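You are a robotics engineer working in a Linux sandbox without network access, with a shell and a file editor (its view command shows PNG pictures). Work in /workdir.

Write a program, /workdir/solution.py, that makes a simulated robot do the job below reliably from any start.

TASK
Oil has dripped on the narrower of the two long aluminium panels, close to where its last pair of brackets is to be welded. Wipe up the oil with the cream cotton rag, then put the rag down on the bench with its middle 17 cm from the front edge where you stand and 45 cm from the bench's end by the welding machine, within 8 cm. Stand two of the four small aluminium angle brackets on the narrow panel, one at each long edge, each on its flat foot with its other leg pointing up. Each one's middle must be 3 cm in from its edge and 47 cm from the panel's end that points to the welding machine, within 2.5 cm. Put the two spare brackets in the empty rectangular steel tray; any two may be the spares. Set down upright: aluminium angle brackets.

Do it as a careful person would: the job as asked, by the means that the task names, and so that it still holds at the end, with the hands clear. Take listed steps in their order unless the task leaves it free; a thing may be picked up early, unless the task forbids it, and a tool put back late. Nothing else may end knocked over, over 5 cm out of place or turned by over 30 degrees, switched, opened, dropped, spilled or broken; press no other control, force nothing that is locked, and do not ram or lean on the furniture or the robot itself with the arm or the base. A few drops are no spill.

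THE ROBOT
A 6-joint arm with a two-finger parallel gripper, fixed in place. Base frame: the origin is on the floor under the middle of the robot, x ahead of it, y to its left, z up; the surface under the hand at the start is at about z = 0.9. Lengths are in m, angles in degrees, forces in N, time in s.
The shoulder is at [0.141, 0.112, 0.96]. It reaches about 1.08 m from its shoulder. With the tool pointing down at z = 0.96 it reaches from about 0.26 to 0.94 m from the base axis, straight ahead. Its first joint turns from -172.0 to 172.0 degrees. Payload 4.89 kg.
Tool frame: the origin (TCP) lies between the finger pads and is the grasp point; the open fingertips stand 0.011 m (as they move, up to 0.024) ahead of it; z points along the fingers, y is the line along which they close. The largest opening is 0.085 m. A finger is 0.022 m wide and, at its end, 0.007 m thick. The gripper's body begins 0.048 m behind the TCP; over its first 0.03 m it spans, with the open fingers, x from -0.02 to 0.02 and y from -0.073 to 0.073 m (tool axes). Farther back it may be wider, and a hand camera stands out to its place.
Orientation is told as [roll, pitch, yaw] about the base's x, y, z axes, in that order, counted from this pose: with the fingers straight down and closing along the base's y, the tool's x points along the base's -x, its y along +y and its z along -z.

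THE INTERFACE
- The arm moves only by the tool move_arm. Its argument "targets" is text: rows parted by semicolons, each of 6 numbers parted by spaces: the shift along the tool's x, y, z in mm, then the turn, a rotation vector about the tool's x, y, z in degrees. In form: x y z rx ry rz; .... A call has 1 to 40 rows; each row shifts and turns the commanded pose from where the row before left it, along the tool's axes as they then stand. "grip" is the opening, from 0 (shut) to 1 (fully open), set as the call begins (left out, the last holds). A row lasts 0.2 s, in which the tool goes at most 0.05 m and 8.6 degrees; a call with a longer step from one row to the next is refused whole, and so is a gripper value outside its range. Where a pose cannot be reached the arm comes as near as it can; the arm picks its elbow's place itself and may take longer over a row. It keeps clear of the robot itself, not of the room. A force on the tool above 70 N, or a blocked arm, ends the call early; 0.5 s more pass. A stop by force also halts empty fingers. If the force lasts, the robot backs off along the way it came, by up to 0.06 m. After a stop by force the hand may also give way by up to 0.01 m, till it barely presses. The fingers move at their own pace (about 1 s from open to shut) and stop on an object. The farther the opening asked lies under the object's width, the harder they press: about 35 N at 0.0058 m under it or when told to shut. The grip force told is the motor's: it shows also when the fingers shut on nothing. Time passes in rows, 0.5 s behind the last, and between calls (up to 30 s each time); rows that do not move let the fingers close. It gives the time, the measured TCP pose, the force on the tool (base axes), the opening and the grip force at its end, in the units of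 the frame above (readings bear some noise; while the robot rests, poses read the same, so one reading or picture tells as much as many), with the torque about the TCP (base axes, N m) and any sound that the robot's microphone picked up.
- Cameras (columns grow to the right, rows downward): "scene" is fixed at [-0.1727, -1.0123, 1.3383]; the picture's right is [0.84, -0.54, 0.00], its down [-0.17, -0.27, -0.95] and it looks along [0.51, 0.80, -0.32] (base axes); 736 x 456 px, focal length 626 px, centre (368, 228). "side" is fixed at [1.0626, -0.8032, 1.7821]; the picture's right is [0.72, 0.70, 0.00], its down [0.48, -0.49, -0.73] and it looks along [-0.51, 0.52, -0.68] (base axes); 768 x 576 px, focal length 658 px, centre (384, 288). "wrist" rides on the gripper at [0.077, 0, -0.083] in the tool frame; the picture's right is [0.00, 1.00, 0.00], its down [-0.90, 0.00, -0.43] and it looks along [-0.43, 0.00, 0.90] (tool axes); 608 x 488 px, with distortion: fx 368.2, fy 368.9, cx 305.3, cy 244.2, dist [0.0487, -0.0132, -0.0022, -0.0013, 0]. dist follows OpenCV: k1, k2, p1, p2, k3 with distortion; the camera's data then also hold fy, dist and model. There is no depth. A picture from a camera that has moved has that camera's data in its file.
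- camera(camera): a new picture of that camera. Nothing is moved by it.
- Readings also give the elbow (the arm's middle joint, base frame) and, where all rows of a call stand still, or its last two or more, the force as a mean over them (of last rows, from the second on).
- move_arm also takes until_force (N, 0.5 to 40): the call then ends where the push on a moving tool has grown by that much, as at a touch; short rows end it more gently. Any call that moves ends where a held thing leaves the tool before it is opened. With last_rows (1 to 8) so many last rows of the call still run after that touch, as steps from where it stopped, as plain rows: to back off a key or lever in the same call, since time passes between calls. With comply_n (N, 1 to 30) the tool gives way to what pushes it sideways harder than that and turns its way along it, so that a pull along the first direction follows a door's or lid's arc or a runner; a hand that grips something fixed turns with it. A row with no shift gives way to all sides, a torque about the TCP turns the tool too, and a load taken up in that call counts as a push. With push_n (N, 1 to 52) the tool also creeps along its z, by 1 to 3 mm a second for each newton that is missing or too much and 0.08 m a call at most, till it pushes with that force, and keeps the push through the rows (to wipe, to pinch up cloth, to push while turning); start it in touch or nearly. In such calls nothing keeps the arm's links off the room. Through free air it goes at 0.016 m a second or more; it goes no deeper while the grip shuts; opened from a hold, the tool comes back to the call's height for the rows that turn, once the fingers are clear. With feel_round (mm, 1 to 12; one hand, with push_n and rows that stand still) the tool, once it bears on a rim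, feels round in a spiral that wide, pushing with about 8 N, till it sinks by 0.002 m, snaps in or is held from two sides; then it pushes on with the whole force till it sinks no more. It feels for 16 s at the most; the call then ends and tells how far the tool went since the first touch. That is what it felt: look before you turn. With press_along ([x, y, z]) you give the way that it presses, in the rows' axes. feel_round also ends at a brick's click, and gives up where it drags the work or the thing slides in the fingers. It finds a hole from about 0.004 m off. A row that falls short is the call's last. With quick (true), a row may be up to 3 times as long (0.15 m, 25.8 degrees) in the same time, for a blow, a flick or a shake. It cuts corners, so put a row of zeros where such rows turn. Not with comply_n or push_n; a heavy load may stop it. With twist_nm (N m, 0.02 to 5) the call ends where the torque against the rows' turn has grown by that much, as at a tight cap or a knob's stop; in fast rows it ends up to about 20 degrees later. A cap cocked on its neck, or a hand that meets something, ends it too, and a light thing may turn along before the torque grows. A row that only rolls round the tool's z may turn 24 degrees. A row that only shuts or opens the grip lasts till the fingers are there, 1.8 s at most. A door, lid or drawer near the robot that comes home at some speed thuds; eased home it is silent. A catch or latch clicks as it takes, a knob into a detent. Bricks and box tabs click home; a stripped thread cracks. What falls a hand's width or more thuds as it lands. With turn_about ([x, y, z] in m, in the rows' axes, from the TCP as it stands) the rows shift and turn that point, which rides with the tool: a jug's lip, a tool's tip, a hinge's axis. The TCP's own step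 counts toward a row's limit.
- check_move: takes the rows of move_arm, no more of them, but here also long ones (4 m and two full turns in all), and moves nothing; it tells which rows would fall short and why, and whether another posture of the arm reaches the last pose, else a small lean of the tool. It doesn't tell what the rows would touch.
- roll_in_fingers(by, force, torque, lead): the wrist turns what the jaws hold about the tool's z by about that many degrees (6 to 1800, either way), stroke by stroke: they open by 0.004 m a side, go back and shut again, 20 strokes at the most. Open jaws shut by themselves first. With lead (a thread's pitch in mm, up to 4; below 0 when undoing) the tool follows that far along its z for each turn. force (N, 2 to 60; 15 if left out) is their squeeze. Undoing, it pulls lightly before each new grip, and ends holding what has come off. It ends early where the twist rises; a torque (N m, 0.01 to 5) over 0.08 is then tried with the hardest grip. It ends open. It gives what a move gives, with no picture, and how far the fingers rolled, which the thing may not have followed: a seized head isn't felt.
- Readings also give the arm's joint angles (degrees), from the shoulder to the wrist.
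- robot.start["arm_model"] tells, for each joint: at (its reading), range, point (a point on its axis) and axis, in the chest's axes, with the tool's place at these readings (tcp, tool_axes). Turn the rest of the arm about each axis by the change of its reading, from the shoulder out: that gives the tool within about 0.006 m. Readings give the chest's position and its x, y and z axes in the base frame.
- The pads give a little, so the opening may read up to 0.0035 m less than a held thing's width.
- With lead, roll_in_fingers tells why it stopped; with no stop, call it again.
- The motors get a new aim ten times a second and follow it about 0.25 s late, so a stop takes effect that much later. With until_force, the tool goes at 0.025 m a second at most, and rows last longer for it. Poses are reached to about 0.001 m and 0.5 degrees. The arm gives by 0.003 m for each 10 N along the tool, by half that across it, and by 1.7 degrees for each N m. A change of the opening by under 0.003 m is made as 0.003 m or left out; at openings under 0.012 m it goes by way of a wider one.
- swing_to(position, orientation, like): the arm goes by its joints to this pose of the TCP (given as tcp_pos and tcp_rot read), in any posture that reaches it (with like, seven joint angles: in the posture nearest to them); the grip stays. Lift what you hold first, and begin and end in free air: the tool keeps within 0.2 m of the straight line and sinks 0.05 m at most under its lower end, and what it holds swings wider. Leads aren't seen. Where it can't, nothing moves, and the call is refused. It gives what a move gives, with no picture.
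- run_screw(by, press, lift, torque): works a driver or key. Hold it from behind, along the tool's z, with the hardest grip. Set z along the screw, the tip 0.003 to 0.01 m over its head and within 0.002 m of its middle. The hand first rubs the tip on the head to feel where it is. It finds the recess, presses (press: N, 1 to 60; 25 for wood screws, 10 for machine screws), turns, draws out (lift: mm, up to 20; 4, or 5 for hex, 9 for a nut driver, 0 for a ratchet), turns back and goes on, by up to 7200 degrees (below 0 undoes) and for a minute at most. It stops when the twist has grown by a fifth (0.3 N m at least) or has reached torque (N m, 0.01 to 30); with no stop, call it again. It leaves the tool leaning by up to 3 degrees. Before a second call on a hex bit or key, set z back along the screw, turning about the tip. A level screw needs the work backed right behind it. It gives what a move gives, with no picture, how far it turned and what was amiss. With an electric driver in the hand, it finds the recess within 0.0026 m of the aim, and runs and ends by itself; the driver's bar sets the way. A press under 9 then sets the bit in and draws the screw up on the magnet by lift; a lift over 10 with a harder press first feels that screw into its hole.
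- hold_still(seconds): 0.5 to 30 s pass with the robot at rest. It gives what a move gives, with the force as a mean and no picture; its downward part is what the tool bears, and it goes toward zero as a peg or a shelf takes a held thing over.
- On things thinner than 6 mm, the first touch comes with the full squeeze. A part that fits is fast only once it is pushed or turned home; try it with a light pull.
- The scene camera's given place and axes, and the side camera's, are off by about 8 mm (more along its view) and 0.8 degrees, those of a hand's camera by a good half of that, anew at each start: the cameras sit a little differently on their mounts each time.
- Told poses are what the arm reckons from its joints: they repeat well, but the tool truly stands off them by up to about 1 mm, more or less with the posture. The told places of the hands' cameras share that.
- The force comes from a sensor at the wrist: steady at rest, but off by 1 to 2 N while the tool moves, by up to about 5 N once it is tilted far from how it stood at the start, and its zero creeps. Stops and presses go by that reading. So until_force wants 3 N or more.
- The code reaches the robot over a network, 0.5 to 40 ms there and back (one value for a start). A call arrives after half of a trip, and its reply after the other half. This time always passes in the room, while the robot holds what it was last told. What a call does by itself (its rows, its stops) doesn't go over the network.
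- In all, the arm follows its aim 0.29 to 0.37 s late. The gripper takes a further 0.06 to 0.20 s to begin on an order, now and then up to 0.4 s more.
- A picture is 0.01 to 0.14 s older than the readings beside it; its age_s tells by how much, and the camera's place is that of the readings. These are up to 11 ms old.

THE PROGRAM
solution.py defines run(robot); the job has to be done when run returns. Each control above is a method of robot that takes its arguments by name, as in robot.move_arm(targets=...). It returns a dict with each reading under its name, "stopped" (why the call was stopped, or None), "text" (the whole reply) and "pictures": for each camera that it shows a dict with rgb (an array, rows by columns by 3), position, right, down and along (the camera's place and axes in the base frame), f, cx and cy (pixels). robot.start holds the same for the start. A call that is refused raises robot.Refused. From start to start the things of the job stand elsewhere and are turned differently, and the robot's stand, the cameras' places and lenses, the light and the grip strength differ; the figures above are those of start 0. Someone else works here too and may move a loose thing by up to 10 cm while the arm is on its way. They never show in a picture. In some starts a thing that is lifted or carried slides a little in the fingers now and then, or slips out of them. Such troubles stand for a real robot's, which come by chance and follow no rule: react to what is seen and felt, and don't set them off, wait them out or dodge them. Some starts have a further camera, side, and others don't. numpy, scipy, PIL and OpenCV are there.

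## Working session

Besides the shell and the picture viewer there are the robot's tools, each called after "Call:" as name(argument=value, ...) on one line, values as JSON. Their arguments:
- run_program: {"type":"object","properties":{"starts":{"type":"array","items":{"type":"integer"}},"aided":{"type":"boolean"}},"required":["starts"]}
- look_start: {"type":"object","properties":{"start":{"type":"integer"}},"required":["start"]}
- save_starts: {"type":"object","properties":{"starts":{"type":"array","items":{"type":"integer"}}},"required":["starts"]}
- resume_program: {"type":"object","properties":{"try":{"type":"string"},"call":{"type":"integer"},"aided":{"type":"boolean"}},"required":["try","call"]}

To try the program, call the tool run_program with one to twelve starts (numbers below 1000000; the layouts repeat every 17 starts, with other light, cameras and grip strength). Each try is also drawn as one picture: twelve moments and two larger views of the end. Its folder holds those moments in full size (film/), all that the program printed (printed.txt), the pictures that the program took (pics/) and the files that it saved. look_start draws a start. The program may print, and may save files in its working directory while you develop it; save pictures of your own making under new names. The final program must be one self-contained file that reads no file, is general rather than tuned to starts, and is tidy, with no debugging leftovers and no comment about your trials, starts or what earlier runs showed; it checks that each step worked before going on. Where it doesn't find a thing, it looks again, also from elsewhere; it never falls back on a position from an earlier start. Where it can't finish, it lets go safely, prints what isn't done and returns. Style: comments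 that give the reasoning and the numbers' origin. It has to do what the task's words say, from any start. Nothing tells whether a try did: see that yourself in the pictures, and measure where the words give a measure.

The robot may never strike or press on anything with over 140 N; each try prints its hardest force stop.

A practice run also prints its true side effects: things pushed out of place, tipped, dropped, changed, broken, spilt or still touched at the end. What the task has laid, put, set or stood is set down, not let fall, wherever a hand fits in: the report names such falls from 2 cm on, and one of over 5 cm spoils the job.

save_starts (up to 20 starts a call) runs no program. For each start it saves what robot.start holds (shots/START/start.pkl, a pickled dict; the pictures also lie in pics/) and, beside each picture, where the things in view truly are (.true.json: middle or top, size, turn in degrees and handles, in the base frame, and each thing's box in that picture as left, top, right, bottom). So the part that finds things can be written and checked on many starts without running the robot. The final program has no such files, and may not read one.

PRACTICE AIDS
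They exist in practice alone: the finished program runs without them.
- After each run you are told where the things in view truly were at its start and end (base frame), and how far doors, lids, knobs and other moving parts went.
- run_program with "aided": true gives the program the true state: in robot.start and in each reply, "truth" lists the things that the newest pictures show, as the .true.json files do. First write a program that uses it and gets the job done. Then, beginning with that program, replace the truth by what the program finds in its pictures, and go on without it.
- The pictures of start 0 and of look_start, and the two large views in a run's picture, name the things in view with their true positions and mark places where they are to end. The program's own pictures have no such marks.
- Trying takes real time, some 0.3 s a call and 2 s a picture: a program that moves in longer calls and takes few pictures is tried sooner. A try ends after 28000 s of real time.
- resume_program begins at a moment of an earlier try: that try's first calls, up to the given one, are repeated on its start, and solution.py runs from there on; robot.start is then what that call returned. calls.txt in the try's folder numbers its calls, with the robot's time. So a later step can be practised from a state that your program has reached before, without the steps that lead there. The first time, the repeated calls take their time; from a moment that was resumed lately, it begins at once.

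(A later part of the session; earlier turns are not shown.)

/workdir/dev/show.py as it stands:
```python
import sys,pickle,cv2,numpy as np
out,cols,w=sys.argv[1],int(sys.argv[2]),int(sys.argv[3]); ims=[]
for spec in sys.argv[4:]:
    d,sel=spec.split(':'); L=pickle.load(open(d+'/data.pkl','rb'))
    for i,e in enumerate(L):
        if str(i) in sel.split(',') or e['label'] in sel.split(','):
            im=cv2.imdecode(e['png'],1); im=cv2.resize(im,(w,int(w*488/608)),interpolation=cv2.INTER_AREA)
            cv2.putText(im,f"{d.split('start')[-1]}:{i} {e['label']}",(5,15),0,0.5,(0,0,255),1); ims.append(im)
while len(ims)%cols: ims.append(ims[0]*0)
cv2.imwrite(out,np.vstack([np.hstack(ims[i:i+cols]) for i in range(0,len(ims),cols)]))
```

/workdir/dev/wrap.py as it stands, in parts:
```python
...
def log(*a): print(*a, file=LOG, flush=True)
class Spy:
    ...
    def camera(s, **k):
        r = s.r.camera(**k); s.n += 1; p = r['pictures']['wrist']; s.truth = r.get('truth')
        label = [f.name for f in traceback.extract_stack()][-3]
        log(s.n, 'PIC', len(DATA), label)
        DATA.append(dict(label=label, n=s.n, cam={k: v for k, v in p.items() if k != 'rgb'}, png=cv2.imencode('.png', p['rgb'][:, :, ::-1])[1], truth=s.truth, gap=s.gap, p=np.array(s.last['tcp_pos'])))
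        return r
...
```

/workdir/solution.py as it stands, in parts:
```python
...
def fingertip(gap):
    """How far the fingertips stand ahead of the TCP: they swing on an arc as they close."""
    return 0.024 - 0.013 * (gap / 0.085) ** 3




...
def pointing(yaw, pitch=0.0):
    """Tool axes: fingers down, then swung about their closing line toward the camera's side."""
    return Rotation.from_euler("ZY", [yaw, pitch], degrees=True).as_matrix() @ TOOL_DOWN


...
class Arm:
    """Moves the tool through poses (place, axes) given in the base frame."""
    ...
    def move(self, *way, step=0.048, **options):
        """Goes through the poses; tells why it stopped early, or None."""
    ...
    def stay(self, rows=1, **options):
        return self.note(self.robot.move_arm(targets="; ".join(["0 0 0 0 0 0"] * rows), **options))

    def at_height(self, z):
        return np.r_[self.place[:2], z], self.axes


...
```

```bash
cd /workdir; cat > dev/brief.sh <<'EOF'
#!/bin/bash
# brief.sh dir : condensed log
awk '/ PIC /{p=$3; next} / MOVE /{ if ($0 ~ /left the tool|until_force/) {sub(/; the commanded.*/,""); sub(/real [0-9.]* /,""); sub(/: the force on the tool changed.*/,""); print}; next} /^<< (inspect|choose_grip|carry|take_rag|wipe|tray_spot)/{next} {print "p" p, $0}' $1/log.txt | cut -c1-200
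EOF
chmod +x dev/brief.sh; dev/brief.sh runs/010_start17 | sed -n '10,140p'
```

```text
p22 << survey 
p22      upright uv [ 0.477 -0.171] z 0.913 face -65 sup 0.77 con 0.034 | truth tilt 0 yaw -155.0 (-155) err [-0.7  1.1  0.5]
p22      upright uv [ 0.355 -0.194] z 0.913 face -29 sup 0.75 con 0.045 | truth tilt 0 yaw -119.0 (-119) err [0.1 0.7 0.5]
p22      upright uv [ 0.609 -0.161] z 0.913 face -45 sup 0.75 con 0.034 | truth tilt 0 yaw -135.0 (-135) err [-0.2  1.   0.5]
p22      upright uv [ 0.532 -0.289] z 0.913 face -115 sup 0.72 con 0.041 | truth tilt 0 yaw 154.0 (155) err [0.1 0.5 0.5]
p22      tray (array([0.85 , 0.069]), 31)
p24 << measure upright uv [ 0.477 -0.17 ] z 0.913 face -65 sup 0.79 con 0.032 | truth tilt 0 yaw -155.0 (-155) err [-0.3  0.   0.5]
102 MOVE 1 {'until_force': 4} t 119.9 [0.6011, -0.1155, 0.933] [0.4, -0.2, 25.3] F [0.0, 0.1, 0.7] gap 0.0284 0.2  
p24 << grasp True
105 MOVE 15 {} t 123.0 [0.6549, -0.1574, 0.9778] [0.4, -0.1, 29.9] F [-0.4, 0.4, 0.2] gap 0.0 23.2 stopped in row 6: the held thing left the tool
p24 !! carry stopped in row 6: the held thing left the tool; the commanded pose is now the measured one
p29 << survey 
p29      upright uv [ 0.355 -0.194] z 0.913 face -29 sup 0.75 con 0.047 | truth tilt 0 yaw -119.0 (-119) err [0.  0.4 0.5]
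p29      on its leg uv [ 0.455 -0.136] z 0.911 face -36 sup 0.74 con 0.046 | truth tilt 82 yaw -126.0 (-126) err [-0.1  1.1  0.2]
p29      upright uv [ 0.608 -0.161] z 0.913 face -45 sup 0.74 con 0.035 | truth tilt 0 yaw -135.0 (-135) err [-0.3  0.7  0.5]
p29      upright uv [ 0.533 -0.289] z 0.913 face -116 sup 0.72 con 0.041 | truth tilt 0 yaw 154.0 (154) err [0.3 0.5 0.5]
p29      tray (array([0.85 , 0.069]), 31)
p31 << measure on its leg uv [ 0.455 -0.136] z 0.911 face -36 sup 0.69 con 0.042 | truth tilt 82 yaw -126.0 (-126) err [-0.5  0.9  0.2]
134 MOVE 1 {'until_force': 4} t 155.1 [0.5961, -0.1386, 0.9336] [-0.2, 0.1, 54.3] F [0.2, 0.3, 0.7] gap 0.0244 0.0  
p31 << grasp True
138 MOVE 2 {'until_force': 3} t 163.2 [0.3637, -0.3348, 0.9359] [-0.8, 0.6, -59.4] F [-0.3, 0.3, 0.9] gap 0.0028 26.6 stopped in row 2
p33 << measure on its leg uv [ 0.139 -0.178] z 0.911 face -149 sup 0.67 con 0.031 | truth tilt 82 yaw 121.0 (121) err [-0.4 -0.   0.2]
p35 << measure upright uv [ 0.608 -0.16 ] z 0.913 face -45 sup 0.82 con 0.035 | truth tilt 0 yaw -135.0 (-135) err [ 0.1 -0.1  0.5]
155 MOVE 1 {'until_force': 4} t 181.1 [0.7038, -0.0279, 0.9329] [-0.1, 0.2, 45.1] F [-0.5, 0.1, 0.3] gap 0.0284 0.0  
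p35 << grasp True
159 MOVE 1 {'until_force': 3} t 188.2 [0.8021, -0.3214, 0.9589] [-0.1, 0.2, 45.1] F [-0.1, 0.2, 1.2] gap 0.0056 29.4 stopped in row 1
p37 << measure upright uv [0.47  0.118] z 0.939 face -45 sup 0.57 con 0.016 | truth tilt 0 yaw -135.0 (-135) err [0.  0.4 0.5]
p39 << measure upright uv [ 0.355 -0.193] z 0.913 face -29 sup 0.74 con 0.031 | truth tilt 0 yaw -119.0 (-119) err [0.4 0.1 0.5]
176 MOVE 1 {'until_force': 4} t 206.2 [0.5031, -0.1816, 0.9331] [-0.1, -0.1, -119.2] F [0.0, 0.1, 0.8] gap 0.0284 0.0  
p39 << grasp True
180 MOVE 1 {'until_force': 3} t 214.7 [0.727, -0.2456, 0.9587] [-0.4, -0.4, 45.2] F [0.1, 0.0, 1.2] gap 0.0056 30.6 stopped in row 1
p41 << measure upright uv [0.472 0.03 ] z 0.939 face 135 sup 0.56 con 0.016 | truth tilt 0 yaw 45.0 (45) err [0.5 0.4 0.5]
p44 << measure upright uv [ 0.532 -0.288] z 0.913 face -116 sup 0.65 con 0.032 | truth tilt 0 yaw 154.0 (154) err [ 0.6 -0.2  0.5]
202 MOVE 1 {'until_force': 4} t 239.2 [0.5486, 0.0071, 0.9324] [-0.4, 0.2, -26.3] F [-0.4, 0.0, 0.4] gap 0.0276 0.1  
p44 << grasp True
206 MOVE 2 {'until_force': 3} t 247.5 [0.8723, 0.0821, 0.9377] [-0.3, 0.0, -58.8] F [0.2, 0.1, 1.3] gap 0.0056 30.2 stopped in row 2
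p46 << measure upright uv [ 0.814 -0.107] z 0.916 face -150 sup 0.64 con 0.026 | truth tilt 0 yaw 121.0 (120) err [ 0.3 -0.5 -0.5]
p49 << measure on its leg uv [ 0.139 -0.179] z 0.911 face -149 sup 0.67 con 0.031 | truth tilt 82 yaw 121.0 (121) err [-0.5  0.3  0.2]
228 MOVE 1 {'until_force': 4} t 269.8 [0.3625, -0.3337, 0.9335] [0.1, 0.1, -58.8] F [0.0, 0.2, 0.5] gap 0.0252 0.1  
p49 << grasp True
232 MOVE 2 {'until_force': 3} t 276.6 [0.4622, -0.1776, 0.9359] [0.1, 0.0, -35.5] F [-0.1, -0.1, 1.4] gap 0.0028 26.7 stopped in row 2
p51 << measure on its leg uv [ 0.32  -0.213] z 0.911 face -126 sup 0.70 con 0.031 | truth tilt 82 yaw 144.0 (144) err [-0.1  0.7  0.2]
p54 << measure on its leg uv [ 0.32  -0.213] z 0.911 face -125 sup 0.67 con 0.032 | truth tilt 82 yaw 144.0 (145) err [-0.4  0.7  0.2]
254 MOVE 1 {'until_force': 4} t 301.1 [0.4557, -0.1868, 0.9281] [0.0, -25.2, 55.0] F [0.1, 0.1, 0.5] gap 0.072 0.0  
p54 << grasp True
257 MOVE 2 {'until_force': 3} t 308.9 [0.4708, -0.1668, 0.922] [0.0, 50.1, 54.7] F [-0.1, -1.1, 1.5] gap 0.05 31.4 stopped in row 2
p56 << measure on its leg uv [ 0.308 -0.212] z 0.911 face -125 sup 0.66 con 0.032 | truth tilt 82 yaw 145.0 (145) err [-0.4  0.4  0.2]
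p56 << stand_up <<run_path>.Bracket object at 0x7fc1a2c6
p59 << measure on its leg uv [ 0.309 -0.212] z 0.911 face -125 sup 0.67 con 0.031 | truth tilt 82 yaw 145.0 (145) err [-0.2  0.5  0.2]
279 MOVE 1 {'until_force': 4} t 337.2 [0.4494, -0.1964, 0.9284] [-0.2, -25.0, 54.9] F [0.6, 0.3, 0.6] gap 0.072 0.0  
p59 << grasp True
282 MOVE 2 {'until_force': 3} t 344.9 [0.4638, -0.1753, 0.9221] [0.0, 50.3, 54.9] F [0.1, -0.7, 1.6] gap 0.05 31.8 stopped in row 2
p61 << measure on its leg uv [ 0.297 -0.21 ] z 0.911 face -125 sup 0.64 con 0.031 | truth tilt 82 yaw 145.0 (145) err [-0.6  0.3  0.2]
p61 << stand_up <<run_path>.Bracket object at 0x7fc1a2c6
p64 << measure on its leg uv [ 0.297 -0.21 ] z 0.911 face -125 sup 0.65 con 0.032 | truth tilt 82 yaw 145.0 (145) err [-0.1  0.2  0.2]
304 MOVE 1 {'until_force': 4} t 374.8 [0.4422, -0.2057, 0.9274] [-0.1, -25.3, 55.4] F [0.6, 0.1, 0.5] gap 0.072 0.0  
p64 << grasp True
307 MOVE 2 {'until_force': 3} t 382.6 [0.4561, -0.1846, 0.9222] [0.0, 50.2, 55.3] F [-0.1, -0.5, 1.8] gap 0.05 32.0 stopped in row 2
p66 << measure on its leg uv [ 0.286 -0.209] z 0.911 face -125 sup 0.65 con 0.032 | truth tilt 82 yaw 145.0 (145) err [-0.2  0.7  0.2]
p66 << stand_up <<run_path>.Bracket object at 0x7fc1a2ab
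p69 << measure on its leg uv [ 0.286 -0.209] z 0.911 face -125 sup 0.65 con 0.032 | truth tilt 82 yaw 145.0 (145) err [-0.3  0.6  0.2]
329 MOVE 1 {'until_force': 4} t 412.9 [0.435, -0.2136, 0.9276] [-0.1, -25.0, 55.3] F [0.7, -0.1, 0.5] gap 0.072 0.0  
p69 << grasp True
332 MOVE 2 {'until_force': 3} t 420.7 [0.4493, -0.1941, 0.922] [0.0, 49.9, 55.4] F [0.2, -1.0, 1.7] gap 0.05 31.0 stopped in row 2
p71 << measure on its leg uv [ 0.275 -0.207] z 0.911 face -124 sup 0.64 con 0.032 | truth tilt 82 yaw 145.0 (146) err [0.2 0.5 0.2]
p71 << stand_up <<run_path>.Bracket object at 0x7fc1a2aa
p74 << measure on its leg uv [ 0.275 -0.207] z 0.911 face -125 sup 0.66 con 0.032 | truth tilt 82 yaw 145.0 (145) err [0.5 0.6 0.2]
354 MOVE 1 {'until_force': 4} t 446.7 [0.4354, -0.2129, 0.9336] [0.0, 0.1, -34.3] F [-0.2, 0.0, 0.6] gap 0.0252 0.0  
p74 << grasp True
358 MOVE 2 {'until_force': 3} t 452.2 [0.4619, -0.1771, 0.9364] [-0.1, -0.1, -34.8] F [0.3, 0.1, 1.2] gap 0.0028 26.7 stopped in row 2
p76 << measure on its leg uv [ 0.32  -0.214] z 0.911 face -125 sup 0.70 con 0.031 | truth tilt 82 yaw 145.0 (145) err [-0.6  0.2  0.2]
p79 << measure on its leg uv [ 0.32  -0.214] z 0.911 face -125 sup 0.69 con 0.032 | truth tilt 82 yaw 145.0 (145) err [-0.5  0.2  0.2]
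380 MOVE 1 {'until_force': 4} t 476.8 [0.4556, -0.1872, 0.928] [0.0, -25.1, 55.1] F [0.4, 0.3, 0.6] gap 0.072 0.1  
p79 << grasp True
383 MOVE 2 {'until_force': 3} t 484.5 [0.47, -0.1658, 0.9221] [0.3, 49.9, 55.2] F [-0.1, -1.1, 2.0] gap 0.05 31.2 stopped in row 2
p81 << measure on its leg uv [ 0.309 -0.212] z 0.911 face -125 sup 0.65 con 0.032 | truth tilt 82 yaw 145.0 (145) err [-0.7 -0.1  0.2]
p81 << stand_up <<run_path>.Bracket object at 0x7fc1a2aa
p84 << measure on its leg uv [ 0.309 -0.212] z 0.911 face -125 sup 0.67 con 0.031 | truth tilt 82 yaw 145.0 (145) err [-0.9  0.1  0.2]
405 MOVE 1 {'until_force': 4} t 512.9 [0.4481, -0.1958, 0.9278] [0.1, -25.0, 54.3] F [0.2, -0.1, 0.8] gap 0.072 0.0  
p84 << grasp True
408 MOVE 2 {'until_force': 3} t 520.6 [0.4629, -0.1745, 0.9219] [0.0, 49.9, 54.5] F [-0.5, -0.8, 2.0] gap 0.05 31.3 stopped in row 2
p86 << measure on its leg uv [ 0.298 -0.211] z 0.911 face -125 sup 0.66 con 0.031 | truth tilt 82 yaw 145.0 (145) err [-0.5  0.1  0.2]
p86 << stand_up <<run_path>.Bracket object at 0x7fc1a2c6
p89 << measure on its leg uv [ 0.298 -0.212] z 0.911 face -125 sup 0.66 con 0.032 | truth tilt 82 yaw 145.0 (145) err [-0.8 -0.1  0.2]
430 MOVE 1 {'until_force': 4} t 548.2 [0.4414, -0.2038, 0.9277] [0.2, -24.9, 54.5] F [0.3, 0.3, 0.4] gap 0.072 0.0  
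p89 << grasp True
433 MOVE 2 {'until_force': 3} t 555.9 [0.456, -0.1837, 0.9221] [0.0, 50.0, 54.5] F [-0.3, -0.6, 1.7] gap 0.05 30.9 stopped in row 2
p91 << measure on its leg uv [ 0.287 -0.21 ] z 0.911 face -124 sup 0.65 con 0.032 | truth tilt 82 yaw 145.0 (146) err [-0.5  1.   0.2]
p91 << stand_up <<run_path>.Bracket object at 0x7fc1a2c6
p94 << measure on its leg uv [ 0.287 -0.21 ] z 0.911 face -125 sup 0.66 con 0.032 | truth tilt 82 yaw 145.0 (145) err [-0.4  0.7  0.2]
455 MOVE 1 {'until_force': 4} t 585.4 [0.4348, -0.2131, 0.927] [0.0, -25.0, 55.3] F [0.1, -0.1, 0.5] gap 0.072 0.1  
p94 << grasp True
457 MOVE 12 {} t 589.0 [0.4374, -0.21, 0.9687] [0.0, -10.9, 55.6] F [0.0, -0.1, 0.1] gap 0.0052 1.6 stopped in row 4: the held thing left the tool
p94 !! stand_up stopped in row 4: the held thing left the tool; the commanded pose is now the measured one
458 MOVE 2 {'until_force': 3} t 591.7 [0.4377, -0.2104, 0.9255] [0.0, -10.8, 55.7] F [0.2, -0.1, 1.7] gap 0.0 25.0 stopped in row 2
p107 << measure None
p111 << survey 
p111      upright uv [0.47  0.118] z 0.939 face -45 sup 0.57 con 0.016 | truth tilt 0 yaw -135.0 (-135) err [0.  0.4 0.5]
p111      upright uv [ 0.814 -0.107] z 0.916 face -150 sup 0.64 con 0.026 | truth tilt 0 yaw 121.0 (120) err [ 0.3 -0.5 -0.5]
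p111      upright uv [ 0.325 -0.211] z 0.913 face -121 sup 0.71 con 0.040 | truth tilt 0 yaw 149.0 (149) err [-0.2  0.8  0.5]
p111      tray (array([0.85 , 0.069]), 31)
p113 << measure upright uv [ 0.324 -0.211] z 0.913 face -121 sup 0.76 con 0.033 | truth tilt 0 yaw 149.0 (149) err [-0.6  0.2  0.5]
531 MOVE 1 {'until_force': 4} t 682.2 [0.4553, -0.1942, 0.9331] [-0.2, -0.3, -31.4] F [-0.2, -0.2, 1.1] gap 0.0288 0.1  
p113 << grasp True
534 MOVE 14 {} t 687.0 [0.7331, -0.2573, 0.9765] [0.2, 0.1, 43.0] F [-0.5, 0.0, 0.5] gap 0.0 26.1 stopped in row 14: the held thing left the tool
p113 !! carry stopped in row 14: the held thing left the tool; the commanded pose is now the measured one
p128 << survey 
p128      upright uv [0.47  0.118] z 0.939 face -45 sup 0.57 con 0.016 | truth tilt 0 yaw -135.0 (-135) err [0.  0.4 0.5]
p128      upright uv [ 0.814 -0.107] z 0.916 face -150 sup 0.64 con 0.026 | truth tilt 0 yaw 121.0 (120) err [ 0.3 -0.5 -0.5]
p128      upright uv [ 0.421 -0.032] z 0.913 face -51 sup 0.77 con 0.033 | truth tilt 0 yaw -141.0 (-141) err [-0.3  0.   0.5]
p128      tray (array([0.85 , 0.069]), 31)
p130 << measure upright uv [ 0.42  -0.032] z 0.913 face -51 sup 0.81 con 0.035 | truth tilt 0 yaw -141.0 (-141) err [-0.4 -0.1  0.5]
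601 MOVE 1 {'until_force': 4} t 775.7 [0.6548, -0.2449, 0.9246] [0.3, 0.3, -51.2] F [0.4, 0.2, 0.1] gap 0.0724 0.0  
p130 << grasp True
605 MOVE 1 {'until_force': 3} t 781.2 [0.734, -0.2528, 0.9526] [0.2, 0.2, -45.3] F [-0.1, 0.3, 1.2] gap 0.05 30.8 stopped in row 1
p132 << measure upright uv [0.471 0.032] z 0.939 face -45 sup 0.62 con 0.027 | truth tilt 7 yaw -135.0 (-135) err [ 1.8 -1.  -1.5]
p147 << survey 
p147      upright uv [0.47  0.118] z 0.939 face -45 sup 0.57 con 0.016 | truth tilt 0 yaw -135.0 (-135) err [0.  0.4 0.5]
p147      upright uv [ 0.814 -0.107] z 0.916 face -150 sup 0.64 con 0.026 | truth tilt 0 yaw 121.0 (120) err [ 0.3 -0.5 -0.5]
p147      upright uv [0.471 0.032] z 0.939 face -45 sup 0.62 con 0.027 | truth tilt 7 yaw -135.0 (-135) err [ 1.8 -1.  -1.5]
p147      tray (array([0.85 , 0.069]), 31)
```

```bash
cd /workdir; dev/brief.sh runs/010_start25 | sed -n '8,90p'
```

```text
p16 << look_for_oil (0, 0)
p18 << look_for_rag [array([-0.091, -0.233]), array([-0.094, -0.232])]
86 MOVE 2 {'until_force': 4} t 93.8 [0.2201, -0.468, 0.9216] [0.5, 0.2, -45.4] F [0.4, -0.1, 2.9] gap 0.06 0.1 stopped in row 2
91 MOVE 1 {'until_force': 4} t 103.4 [0.2355, -0.5182, 0.9277] [0.2, 0.2, -45.2] F [0.1, -0.3, 2.7] gap 0.0068 17.5 stopped in row 1
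p20 << look_for_oil (0, 0)
p21 << look_for_rag [array([-0.114, -0.196]), array([-0.112, -0.196])]
p26 << survey 
p26      upright uv [ 0.486 -0.202] z 0.913 face -45 sup 0.80 con 0.043 | truth tilt 0 yaw -135.0 (-135) err [-0.8 -1.2  0.5]
p26      upright uv [ 0.456 -0.248] z 0.913 face -46 sup 0.79 con 0.064 | truth tilt 0 yaw -137.0 (-136) err [-0.6 -0.9  0.5]
p26      upright uv [ 0.413 -0.308] z 0.913 face 140 sup 0.78 con 0.070 | truth tilt 0 yaw 50.0 (50) err [-0.3 -0.8  0.5]
p26      upright uv [ 0.389 -0.159] z 0.913 face -66 sup 0.73 con 0.035 | truth tilt 0 yaw -155.0 (-156) err [-1.  -0.5  0.5]
p26      tray (array([0.827, 0.089]), -53)
p28 << measure upright uv [ 0.389 -0.158] z 0.913 face -65 sup 0.81 con 0.029 | truth tilt 0 yaw -155.0 (-155) err [-0.6 -1.   0.5]
135 MOVE 1 {'until_force': 4} t 143.0 [0.618, -0.1859, 0.9333] [-0.1, -0.2, 24.6] F [0.9, -0.4, 0.7] gap 0.0281 0.0  
p28 << grasp True
139 MOVE 1 {'until_force': 3} t 149.4 [0.8723, -0.3209, 0.9589] [0.0, -0.3, 45.0] F [0.5, -0.1, 1.2] gap 0.0056 18.8 stopped in row 1
p30 << measure upright uv [0.47  0.117] z 0.939 face -45 sup 0.63 con 0.009 | truth tilt 0 yaw -135.0 (-135) err [-0.3 -0.5  0.5]
p32 << measure upright uv [ 0.486 -0.202] z 0.913 face -45 sup 0.80 con 0.028 | truth tilt 0 yaw -135.0 (-135) err [-0.6 -1.1  0.5]
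157 MOVE 1 {'until_force': 4} t 166.5 [0.6587, -0.0842, 0.9326] [-0.1, 0.1, 44.7] F [0.4, -0.2, 0.8] gap 0.0284 0.1  
p32 << grasp True
161 MOVE 1 {'until_force': 3} t 172.8 [0.8106, -0.2597, 0.9581] [0.1, -0.3, 45.2] F [0.4, -0.1, 1.1] gap 0.0056 18.2 stopped in row 1
p34 << measure upright uv [0.47 0.03] z 0.939 face -45 sup 0.69 con 0.009 | truth tilt 0 yaw -135.0 (-135) err [-0.1 -0.3  0.5]
p37 << measure upright uv [ 0.456 -0.248] z 0.913 face -47 sup 0.79 con 0.030 | truth tilt 0 yaw -137.0 (-137) err [ 0.1 -1.   0.5]
183 MOVE 1 {'until_force': 4} t 196.0 [0.6044, -0.0736, 0.9325] [-0.1, 0.5, 42.7] F [0.8, -0.1, 0.5] gap 0.0284 0.0  
p37 << grasp True
187 MOVE 2 {'until_force': 3} t 203.4 [0.8532, 0.0536, 0.9368] [0.1, 0.1, 37.3] F [0.3, -0.3, 1.2] gap 0.0056 18.4 stopped in row 2
p39 << measure upright uv [ 0.723 -0.161] z 0.916 face -53 sup 0.75 con 0.023 | truth tilt 0 yaw -143.0 (-143) err [-0.  -1.2 -0.5]
p42 << measure upright uv [ 0.413 -0.308] z 0.913 face 140 sup 0.67 con 0.034 | truth tilt 0 yaw 50.0 (50) err [-0.2 -0.7  0.5]
209 MOVE 1 {'until_force': 4} t 223.9 [0.5178, -0.0485, 0.9323] [-0.1, 0.1, 49.7] F [0.3, 0.1, 0.6] gap 0.0275 0.1  
p42 << grasp True
213 MOVE 2 {'until_force': 3} t 232.7 [0.8027, 0.1209, 0.9368] [0.0, 0.1, 37.0] F [0.8, -0.1, 1.1] gap 0.0056 17.9 stopped in row 2
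p44 << measure upright uv [ 0.733 -0.226] z 0.916 face 128 sup 0.66 con 0.029 | truth tilt 0 yaw 37.0 (38) err [ 0.5 -0.8 -0.5]
p51 << measure None
p63 << measure None
p63 << survey 
p63      upright uv [ 0.723 -0.161] z 0.916 face -53 sup 0.75 con 0.023 | truth tilt 0 yaw -143.0 (-143) err [-0.  -1.2 -0.5]
p63      upright uv [ 0.733 -0.226] z 0.916 face 128 sup 0.66 con 0.029 | truth tilt 0 yaw 37.0 (38) err [ 0.5 -0.8 -0.5]
p63      tray (array([0.827, 0.089]), -53)
p65 << measure upright uv [ 0.724 -0.161] z 0.916 face -53 sup 0.76 con 0.022 | truth tilt 0 yaw -143.0 (-143) err [ 0.1 -1.1 -0.5]
322 MOVE 1 {'until_force': 4} t 341.1 [0.8527, 0.0534, 0.9356] [0.2, 0.2, 37.3] F [0.4, -0.8, 0.3] gap 0.0275 0.0  
p65 << grasp True
326 MOVE 1 {'until_force': 3} t 347.7 [0.8696, -0.3218, 0.9749] [0.0, 0.0, 45.2] F [0.4, -0.3, 1.7] gap 0.0056 17.7 stopped in row 1
p65 !! carry the spot is not free
328 MOVE 2 {'until_force': 3} t 354.3 [0.8531, 0.054, 0.9361] [0.2, 0.3, 37.9] F [0.3, -0.4, 0.9] gap 0.0056 18.4 stopped in row 2
p72 << measure upright uv [0.47 0.03] z 0.939 face -45 sup 0.69 con 0.009 | truth tilt 0 yaw -135.0 (-135) err [-0.1 -0.5  0.5]
p74 << measure None
p76 << measure None
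p78 << measure None
p86 << measure None
p92 << measure None
p92 << survey 
p92      upright uv [ 0.733 -0.226] z 0.916 face 128 sup 0.66 con 0.029 | truth tilt 0 yaw 37.0 (38) err [ 0.5 -0.8 -0.5]
p92      upright uv [ 0.724 -0.161] z 0.916 face -53 sup 0.76 con 0.022 | truth tilt 0 yaw -142.0 (-143) err [ 0.1 -2.1 -0.5]
p92      upright uv [0.47 0.03] z 0.939 face -45 sup 0.69 con 0.009 | truth tilt 0 yaw -135.0 (-135) err [-0.1 -0.5  0.5]
p92      tray (array([0.827, 0.089]), -53)
p94 << measure upright uv [ 0.724 -0.162] z 0.916 face -52 sup 0.74 con 0.022 | truth tilt 0 yaw -142.0 (-142) err [-0.  -1.5 -0.5]
480 MOVE 1 {'until_force': 4} t 475.9 [0.8537, 0.0542, 0.9358] [-0.2, -0.1, 38.2] F [0.2, -0.7, 0.5] gap 0.0284 0.0  
p94 << grasp True
484 MOVE 1 {'until_force': 3} t 482.6 [0.8725, -0.3218, 0.9745] [0.0, 0.0, 44.9] F [0.3, -0.5, 0.1] gap 0.0056 18.5 stopped in row 1
p94 !! carry the spot is not free
486 MOVE 2 {'until_force': 3} t 489.0 [0.8521, 0.0542, 0.9391] [0.1, 0.6, 38.2] F [-0.1, -0.9, 1.0] gap 0.0056 18.1 stopped in row 2
p101 << measure None
p109 << measure None
p113 << survey 
p113      upright uv [ 0.733 -0.226] z 0.916 face 128 sup 0.66 con 0.029 | truth tilt 0 yaw 37.0 (38) err [ 0.5 -0.8 -0.5]
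p113      upright uv [ 0.724 -0.162] z 0.916 face -52 sup 0.74 con 0.022 | truth tilt 0 yaw -142.0 (-142) err [ 2.  -0.5 -0.5]
p113      tray (array([0.827, 0.089]), -53)
p115 << measure upright uv [ 0.722 -0.163] z 0.916 face -52 sup 0.74 con 0.023 | truth tilt 0 yaw -142.0 (-142) err [ 0.1 -0.9 -0.5]
582 MOVE 1 {'until_force': 4} t 584.7 [0.8515, 0.0536, 0.9362] [0.0, 0.1, 38.2] F [0.0, -1.4, 0.6] gap 0.0281 0.0  
p115 << grasp True
586 MOVE 1 {'until_force': 3} t 591.3 [0.8713, -0.3211, 0.9749] [-0.1, 0.0, 44.9] F [0.0, -1.4, 0.5] gap 0.0056 18.2 stopped in row 1
p115 !! carry the spot is not free
588 MOVE 2 {'until_force': 3} t 597.9 [0.8517, 0.0526, 0.9369] [0.2, 0.0, 38.3] F [0.0, -1.3, 0.3] gap 0.0056 17.9 stopped in row 2
p122 << measure None
p132 << survey 
p132      upright uv [ 0.733 -0.226] z 0.916 face 128 sup 0.66 con 0.029 | truth tilt 0 yaw 37.0 (38) err [ 0.5 -0.8 -0.5]
p132      upright uv [ 0.722 -0.163] z 0.916 face -52 sup 0.74 con 0.023 | truth tilt 0 yaw -142.0 (-142) err [ 0.1  0.1 -0.5]
p132      tray (array([0.827, 0.089]), -53)
p134 << measure upright uv [ 0.722 -0.161] z 0.916 face -52 sup 0.76 con 0.022 | truth tilt 0 yaw -142.0 (-142) err [ 0.8 -1.  -0.5]
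677 MOVE 1 {'until_force': 4} t 690.8 [0.8525, 0.0526, 0.9356] [0.3, 0.3, 38.9] F [-0.4, -1.3, 0.3] gap 0.0284 0.0  
p134 << grasp True
681 MOVE 1 {'until_force': 3} t 697.5 [0.8702, -0.3207, 0.9752] [0.0, 0.1, 45.2] F [-0.4, -1.0, 0.8] gap 0.0056 17.8 stopped in row 1
p134 !! carry the spot is not free
```

```bash
cd /workdir; python dev/show.py /tmp/a.jpg 3 608 runs/010_start17:99,40,41 runs/010_start25:49,29,30; for s in 20 24 28 18 23 26; do echo == $s; dev/brief.sh runs/010_start$s | grep -v MOVE | grep -E '!!|None|stand_up|tilt [1-9]|rag' | cut -c1-150 | head -32; done
```

```text
== 20
p14 << look_for_rag [array([ 0.082, -0.185]), array([ 0.083, -0.184])]
p17 << look_for_rag [array([-0.127, -0.193]), array([-0.136, -0.22 ])]
p33 !! carry stopped in row 9: the held thing left the tool; the commanded pose is now the measured one
p38      on its leg uv [ 0.541 -0.283] z 0.911 face 108 sup 0.63 con 0.040 | truth tilt 82 yaw 18.0 (18) err [ 0.2 -2.5  0.2]
p41 << measure on its leg uv [ 0.541 -0.284] z 0.911 face 107 sup 0.75 con 0.034 | truth tilt 82 yaw 18.0 (17) err [-0.7 -1.5  0.2]
p43 << measure on its leg uv [ 0.14  -0.142] z 0.911 face 31 sup 0.70 con 0.030 | truth tilt 82 yaw -59.0 (-59) err [-1.6 -0.8  0.2]
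p51 << measure on its leg uv [ 0.14  -0.142] z 0.911 face 31 sup 0.69 con 0.031 | truth tilt 82 yaw -59.0 (-59) err [-1.8 -0.9  0.2]
p53 << measure on its leg uv [ 0.28  -0.178] z 0.911 face 48 sup 0.66 con 0.029 | truth tilt 82 yaw -41.0 (-42) err [-1.1 -1.4  0.2]
p56 << measure on its leg uv [ 0.28  -0.179] z 0.911 face 48 sup 0.67 con 0.030 | truth tilt 82 yaw -41.0 (-42) err [-1.4 -1.   0.2]
p58 << measure on its leg uv [ 0.291 -0.179] z 0.911 face 48 sup 0.71 con 0.030 | truth tilt 82 yaw -41.0 (-42) err [-1.  -1.2  0.2]
p58 << stand_up <<run_path>.Bracket object at 0x7f74b94c
p61 << measure on its leg uv [ 0.291 -0.179] z 0.911 face 49 sup 0.68 con 0.030 | truth tilt 82 yaw -41.0 (-41) err [-1.1 -1.1  0.2]
p63 << measure on its leg uv [ 0.303 -0.179] z 0.911 face 48 sup 0.70 con 0.029 | truth tilt 82 yaw -42.0 (-42) err [-0.5 -1.   0.2]
p63 << stand_up <<run_path>.Bracket object at 0x7f74b968
p66 << measure on its leg uv [ 0.303 -0.179] z 0.911 face 48 sup 0.67 con 0.028 | truth tilt 82 yaw -42.0 (-42) err [-0.5 -0.9  0.2]
p68 << measure on its leg uv [ 0.314 -0.18 ] z 0.911 face 49 sup 0.68 con 0.029 | truth tilt 82 yaw -41.0 (-41) err [-0.6 -0.6  0.2]
p68 << stand_up <<run_path>.Bracket object at 0x7f74b968
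p71 << measure on its leg uv [ 0.313 -0.18 ] z 0.911 face 49 sup 0.67 con 0.028 | truth tilt 82 yaw -41.0 (-41) err [-1.  -0.9  0.2]
p73 << measure on its leg uv [ 0.324 -0.18 ] z 0.911 face 49 sup 0.71 con 0.029 | truth tilt 82 yaw -41.0 (-41) err [-1.2 -1.5  0.2]
p73 << stand_up <<run_path>.Bracket object at 0x7f74b968
p76 << measure on its leg uv [ 0.324 -0.18 ] z 0.911 face 49 sup 0.67 con 0.028 | truth tilt 82 yaw -41.0 (-41) err [-1.4 -1.2  0.2]
p78 << measure on its leg uv [ 0.28  -0.179] z 0.911 face 48 sup 0.69 con 0.030 | truth tilt 82 yaw -42.0 (-42) err [-1.4 -1.   0.2]
p81 << measure on its leg uv [ 0.28  -0.179] z 0.911 face 48 sup 0.66 con 0.030 | truth tilt 82 yaw -42.0 (-42) err [-1.6 -1.   0.2]
p83 << measure on its leg uv [ 0.291 -0.179] z 0.911 face 48 sup 0.70 con 0.030 | truth tilt 82 yaw -42.0 (-42) err [-1.5 -1.3  0.2]
p83 << stand_up <<run_path>.Bracket object at 0x7f74b968
p86 << measure on its leg uv [ 0.291 -0.179] z 0.911 face 48 sup 0.67 con 0.029 | truth tilt 82 yaw -42.0 (-42) err [-1.2 -1.3  0.2]
p88 << measure on its leg uv [ 0.302 -0.179] z 0.911 face 48 sup 0.71 con 0.029 | truth tilt 82 yaw -42.0 (-42) err [-0.5 -1.6  0.2]
p88 << stand_up <<run_path>.Bracket object at 0x7f74b968
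p91 << measure on its leg uv [ 0.301 -0.179] z 0.911 face 48 sup 0.68 con 0.028 | truth tilt 82 yaw -42.0 (-42) err [-0.9 -1.6  0.2]
p93 << measure on its leg uv [ 0.312 -0.18 ] z 0.911 face 47 sup 0.70 con 0.028 | truth tilt 82 yaw -42.0 (-43) err [-0.8 -1.5  0.2]
p93 << stand_up <<run_path>.Bracket object at 0x7f74b968
p96 << measure on its leg uv [ 0.312 -0.18 ] z 0.911 face 48 sup 0.69 con 0.028 | truth tilt 82 yaw -42.0 (-42) err [-0.9 -1.7  0.2]
== 24
p14 << look_for_rag [array([ 0.081, -0.186]), array([ 0.08 , -0.184])]
p17 << look_for_rag [array([-0.138, -0.186]), array([-0.142, -0.205])]
p28 !! carry stopped in row 5: the held thing left the tool; the commanded pose is now the measured one
p33      on its leg uv [ 0.378 -0.123] z 0.911 face -74 sup 0.68 con 0.036 | truth tilt 82 yaw -163.0 (-164) err [-1.   0.3  0.2]
p35 << measure on its leg uv [ 0.379 -0.123] z 0.911 face -73 sup 0.69 con 0.036 | truth tilt 82 yaw -163.0 (-163) err [-0.4  0.1  0.2]
p37 << measure on its leg uv [ 0.139 -0.144] z 0.911 face -155 sup 0.65 con 0.031 | truth tilt 82 yaw 116.0 (115) err [ 0.8 -1.3  0.2]
p49 << measure on its leg uv [ 0.139 -0.143] z 0.911 face -155 sup 0.67 con 0.030 | truth tilt 82 yaw 116.0 (115) err [ 1.  -1.4  0.2]
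p51 << measure on its leg uv [ 0.28  -0.179] z 0.911 face -138 sup 0.65 con 0.031 | truth tilt 82 yaw 132.0 (132) err [ 0.2 -0.9  0.2]
p54 << measure on its leg uv [ 0.28  -0.178] z 0.911 face -138 sup 0.66 con 0.031 | truth tilt 82 yaw 132.0 (132) err [ 0.4 -1.2  0.2]
p56 << measure on its leg uv [ 0.268 -0.179] z 0.911 face -138 sup 0.66 con 0.030 | truth tilt 82 yaw 132.0 (132) err [ 0.2 -0.4  0.2]
p56 << stand_up <<run_path>.Bracket object at 0x7fe16bd7
p59 << measure on its leg uv [ 0.268 -0.178] z 0.911 face -139 sup 0.66 con 0.031 | truth tilt 82 yaw 132.0 (131) err [-0.3 -0.9  0.2]
p61 << measure on its leg uv [ 0.255 -0.178] z 0.911 face -138 sup 0.65 con 0.030 | truth tilt 82 yaw 132.0 (132) err [ 0.5 -0.8  0.2]
p61 << stand_up <<run_path>.Bracket object at 0x7fe16bda
p64 << measure on its leg uv [ 0.255 -0.178] z 0.911 face -138 sup 0.65 con 0.031 | truth tilt 82 yaw 132.0 (132) err [ 0.2 -1.1  0.2]
p66 << measure on its leg uv [ 0.244 -0.178] z 0.911 face -139 sup 0.67 con 0.031 | truth tilt 82 yaw 132.0 (131) err [ 0.2 -0.6  0.2]
p66 << stand_up <<run_path>.Bracket object at 0x7fe16bd7
p69 << measure on its leg uv [ 0.244 -0.178] z 0.911 face -138 sup 0.66 con 0.031 | truth tilt 82 yaw 132.0 (132) err [-0.1 -0.9  0.2]
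p71 << measure on its leg uv [ 0.232 -0.179] z 0.911 face -138 sup 0.68 con 0.030 | truth tilt 82 yaw 132.0 (132) err [ 0.3 -0.3  0.2]
p71 << stand_up <<run_path>.Bracket object at 0x7fe16bda
p74 << measure on its leg uv [ 0.231 -0.179] z 0.911 face -138 sup 0.66 con 0.030 | truth tilt 82 yaw 132.0 (132) err [ 0.1 -0.5  0.2]
p76 << measure on its leg uv [ 0.28 -0.18] z 0.911 face -138 sup 0.66 con 0.031 | truth tilt 82 yaw 132.0 (132) err [ 0.6 -0.4  0.2]
p79 << measure on its leg uv [ 0.28 -0.18] z 0.911 face -138 sup 0.65 con 0.031 | truth tilt 82 yaw 132.0 (132) err [ 0.6 -0.5  0.2]
p81 << measure on its leg uv [ 0.269 -0.179] z 0.911 face -139 sup 0.65 con 0.030 | truth tilt 82 yaw 131.0 (131) err [-0.  -0.5  0.2]
p81 << stand_up <<run_path>.Bracket object at 0x7fe16bda
p84 << measure on its leg uv [ 0.269 -0.179] z 0.911 face -139 sup 0.66 con 0.030 | truth tilt 82 yaw 131.0 (131) err [ 0.1 -0.4  0.2]
p86 << measure on its leg uv [ 0.256 -0.179] z 0.911 face -138 sup 0.65 con 0.030 | truth tilt 82 yaw 131.0 (132) err [ 0.2 -0.4  0.2]
p86 << stand_up <<run_path>.Bracket object at 0x7fe16bda
p89 << measure on its leg uv [ 0.256 -0.179] z 0.911 face -139 sup 0.66 con 0.031 | truth tilt 82 yaw 131.0 (131) err [-0.  -0.6  0.2]
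p91 << measure on its leg uv [ 0.244 -0.18 ] z 0.911 face -139 sup 0.66 con 0.030 | truth tilt 82 yaw 131.0 (131) err [ 0.4 -0.8  0.2]
p91 << stand_up <<run_path>.Bracket object at 0x7fe16bda
p94 << measure on its leg uv [ 0.244 -0.18 ] z 0.911 face -138 sup 0.65 con 0.031 | truth tilt 82 yaw 131.0 (132) err [ 0.2 -0.6  0.2]
== 28
p14 << look_for_rag [array([ 0.08 , -0.184]), array([ 0.08 , -0.183])]
p17 << look_for_rag [array([-0.077, -0.178]), array([-0.082, -0.156])]
p28 !! carry stopped in row 7: the held thing left the tool; the commanded pose is now the measured one
p33      on its leg uv [ 0.464 -0.109] z 0.911 face -29 sup 0.67 con 0.037 | truth tilt 82 yaw -120.0 (-119) err [-1.4  2.5  0.2]
p35 << measure on its leg uv [ 0.465 -0.107] z 0.911 face -30 sup 0.63 con 0.036 | truth tilt 82 yaw -120.0 (-120) err [-0.1  1.8  0.2]
p37 << measure on its leg uv [ 0.202 -0.141] z 0.911 face 32 sup 0.67 con 0.032 | truth tilt 82 yaw -57.0 (-58) err [0.3 1.1 0.2]
p49 << measure on its leg uv [ 0.202 -0.141] z 0.911 face 33 sup 0.68 con 0.032 | truth tilt 82 yaw -57.0 (-57) err [0.2 1.1 0.2]
p51 << measure on its leg uv [ 0.281 -0.177] z 0.911 face 42 sup 0.65 con 0.030 | truth tilt 82 yaw -48.0 (-48) err [-0.1  1.9  0.2]
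p54 << measure on its leg uv [ 0.281 -0.177] z 0.911 face 42 sup 0.65 con 0.030 | truth tilt 82 yaw -48.0 (-48) err [0.1 1.8 0.2]
p56 << measure on its leg uv [ 0.294 -0.177] z 0.911 face 42 sup 0.65 con 0.030 | truth tilt 82 yaw -48.0 (-48) err [0.2 1.8 0.2]
p56 << stand_up <<run_path>.Bracket object at 0x7f8bd0c1
p59 << measure upright uv [ 0.294 -0.176] z 0.913 face -138 sup 0.66 con 0.028 | truth tilt 82 yaw -48.0 (132) err [0.9 1.7 2.5]
p61 << measure on its leg uv [ 0.284 -0.177] z 0.911 face 42 sup 0.65 con 0.030 | truth tilt 82 yaw -48.0 (-48) err [0.5 2.1 0.2]
p64 << measure on its leg uv [ 0.284 -0.177] z 0.911 face 42 sup 0.64 con 0.030 | truth tilt 82 yaw -48.0 (-48) err [0.7 2.  0.2]
p66 << stand_up <<run_path>.Bracket object at 0x7f8bd0c2
== 18
p14 << look_for_rag [array([ 0.08 , -0.183]), array([ 0.08 , -0.182])]
p17 << look_for_rag [array([-0.124, -0.183]), array([-0.13 , -0.206])]
== 23
p14 << look_for_rag [array([ 0.08 , -0.186]), array([ 0.08 , -0.184])]
p17 << look_for_rag [array([-0.138, -0.189]), array([-0.145, -0.16 ])]
p21 << look_for_rag [array([-0.114, -0.215]), array([-0.097, -0.253])]
== 26
p14 << look_for_rag [array([ 0.081, -0.184]), array([ 0.08 , -0.183])]
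p17 << look_for_rag [array([-0.143, -0.198]), array([-0.145, -0.222])]
p24 << measure None
p26 << measure None
```

View /tmp/a.jpg

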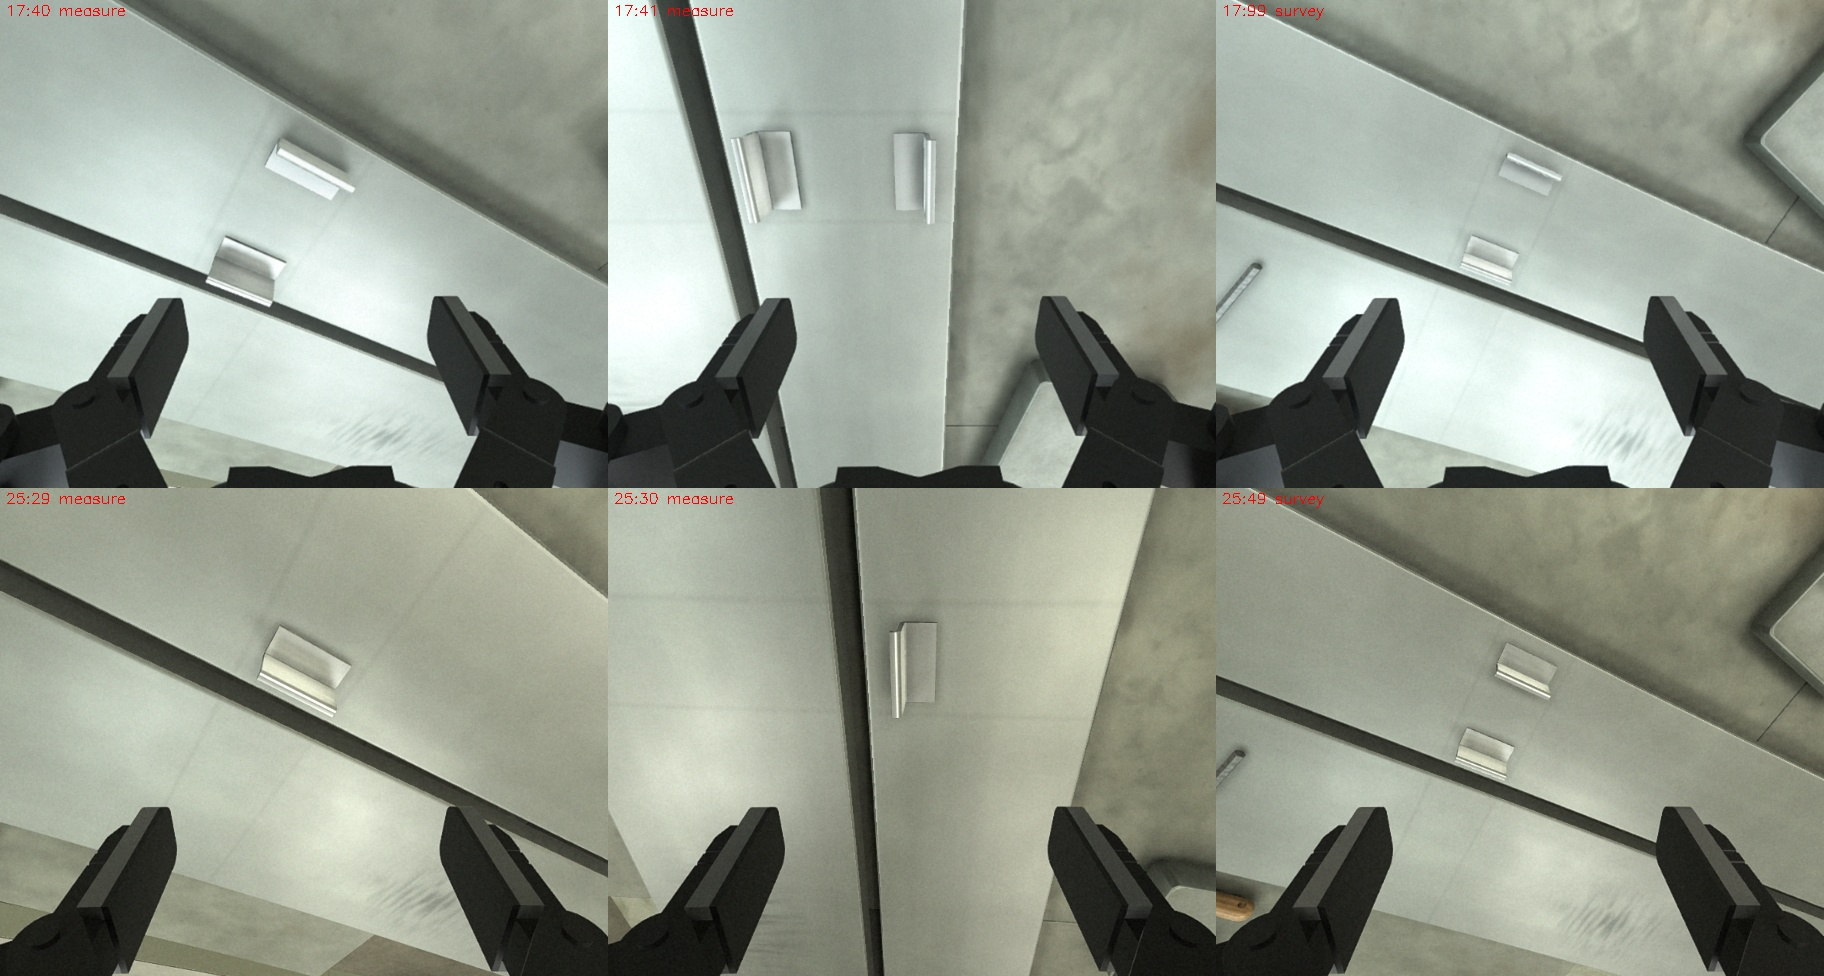

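```bash
cd /workdir; sed -n '250,260p' runs/010_start17/calls.txt | cut -c1-200; grep -E '^25[0-9] ' runs/010_start17/log.txt | cut -c1-170; cat > dev/x_right.py <<'EOF'

def experiment(robot):
    arm = Arm(robot)
    def snap(tag):
        r = robot.camera(camera='wrist')
        T = min([t for t in r['truth'] if 'bracket' in t['name']], key=lambda t: np.linalg.norm(t['centre'] - arm.place))
        print(tag, arm.place, arm.gap, T)
    snap('open')
    arm.stay(grip=0); snap('shut')
    yaw = 55.0; tip = arm.place + fingertip(0.05) * arm.axes[:, 2]; lifted = np.r_[tip[:2], 0.95]
    for p in (-25, 0, 25, 50):
        axes = pointing(yaw, p); arm.move((lifted - fingertip(0.05) * axes[:, 2], axes), step=0.025); snap('pitch %d' % p)
    arm.move(arm.at_height(0.928)); snap('low')
    print(arm.move(arm.at_height(0.91), until_force=3)); snap('touch')
    arm.stay(grip=0.072 / 0.085); snap('open')
    arm.move(arm.at_height(0.95)); snap('up')
    arm.move(arm.at_height(1.0)); snap('up')
EOF
cat src/*.py dev/x_right.py dev/wrap.py > solution.py
```

```text
250 294.9 s move_arm
251 294.9 s camera
252 295.4 s check_move
253 299.2 s move_arm
254 301.1 s move_arm
255 303.2 s move_arm
256 306.2 s move_arm
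257 308.9 s move_arm
258 310.3 s move_arm
259 311.4 s move_arm
260 311.4 s check_move
250 MOVE 9 {'grip': 1} t 294.9 real 1.8 [0.4711, -0.1986, 1.0398] [-0.5, 0.1, -35.6] F [-0.1, 0.2, -0.1] gap 0.0853 0.1  
251 PIC 54 measure
253 MOVE 16 {'grip': 0.85} t 299.2 real 2.8 [0.4556, -0.187, 0.9573] [0.0, -25.3, 55.1] F [0.5, 0.0, 0.4] gap 0.072 0.1  
254 MOVE 1 {'until_force': 4} t 301.1 real 2.0 [0.4557, -0.1868, 0.9281] [0.0, -25.2, 55.0] F [0.1, 0.1, 0.5] gap 0.072 0.0  
255 MOVE 1 {'grip': 0} t 303.2 real 2.0 [0.4557, -0.187, 0.9282] [0.0, -25.0, 55.0] F [0.6, 0.3, 0.9] gap 0.05 31.6  
256 MOVE 12 {} t 306.2 real 3.9 [0.4707, -0.1663, 0.9638] [0.0, 50.2, 54.7] F [-0.1, -0.9, 0.4] gap 0.05 32.0  
257 MOVE 2 {'until_force': 3} t 308.9 real 3.4 [0.4708, -0.1668, 0.922] [0.0, 50.1, 54.7] F [-0.1, -1.1, 1.5] gap 0.05 31.4 stopped in row 2: the force on the tool change
258 MOVE 1 {'grip': 0.85} t 310.3 real 1.6 [0.4708, -0.1668, 0.922] [0.0, 50.1, 54.7] F [-0.2, -0.7, 1.0] gap 0.072 0.1  
259 MOVE 2 {} t 311.4 real 1.0 [0.4708, -0.1667, 1.0101] [-0.1, 50.0, 54.7] F [-0.5, -0.8, 0.1] gap 0.072 0.1  
```

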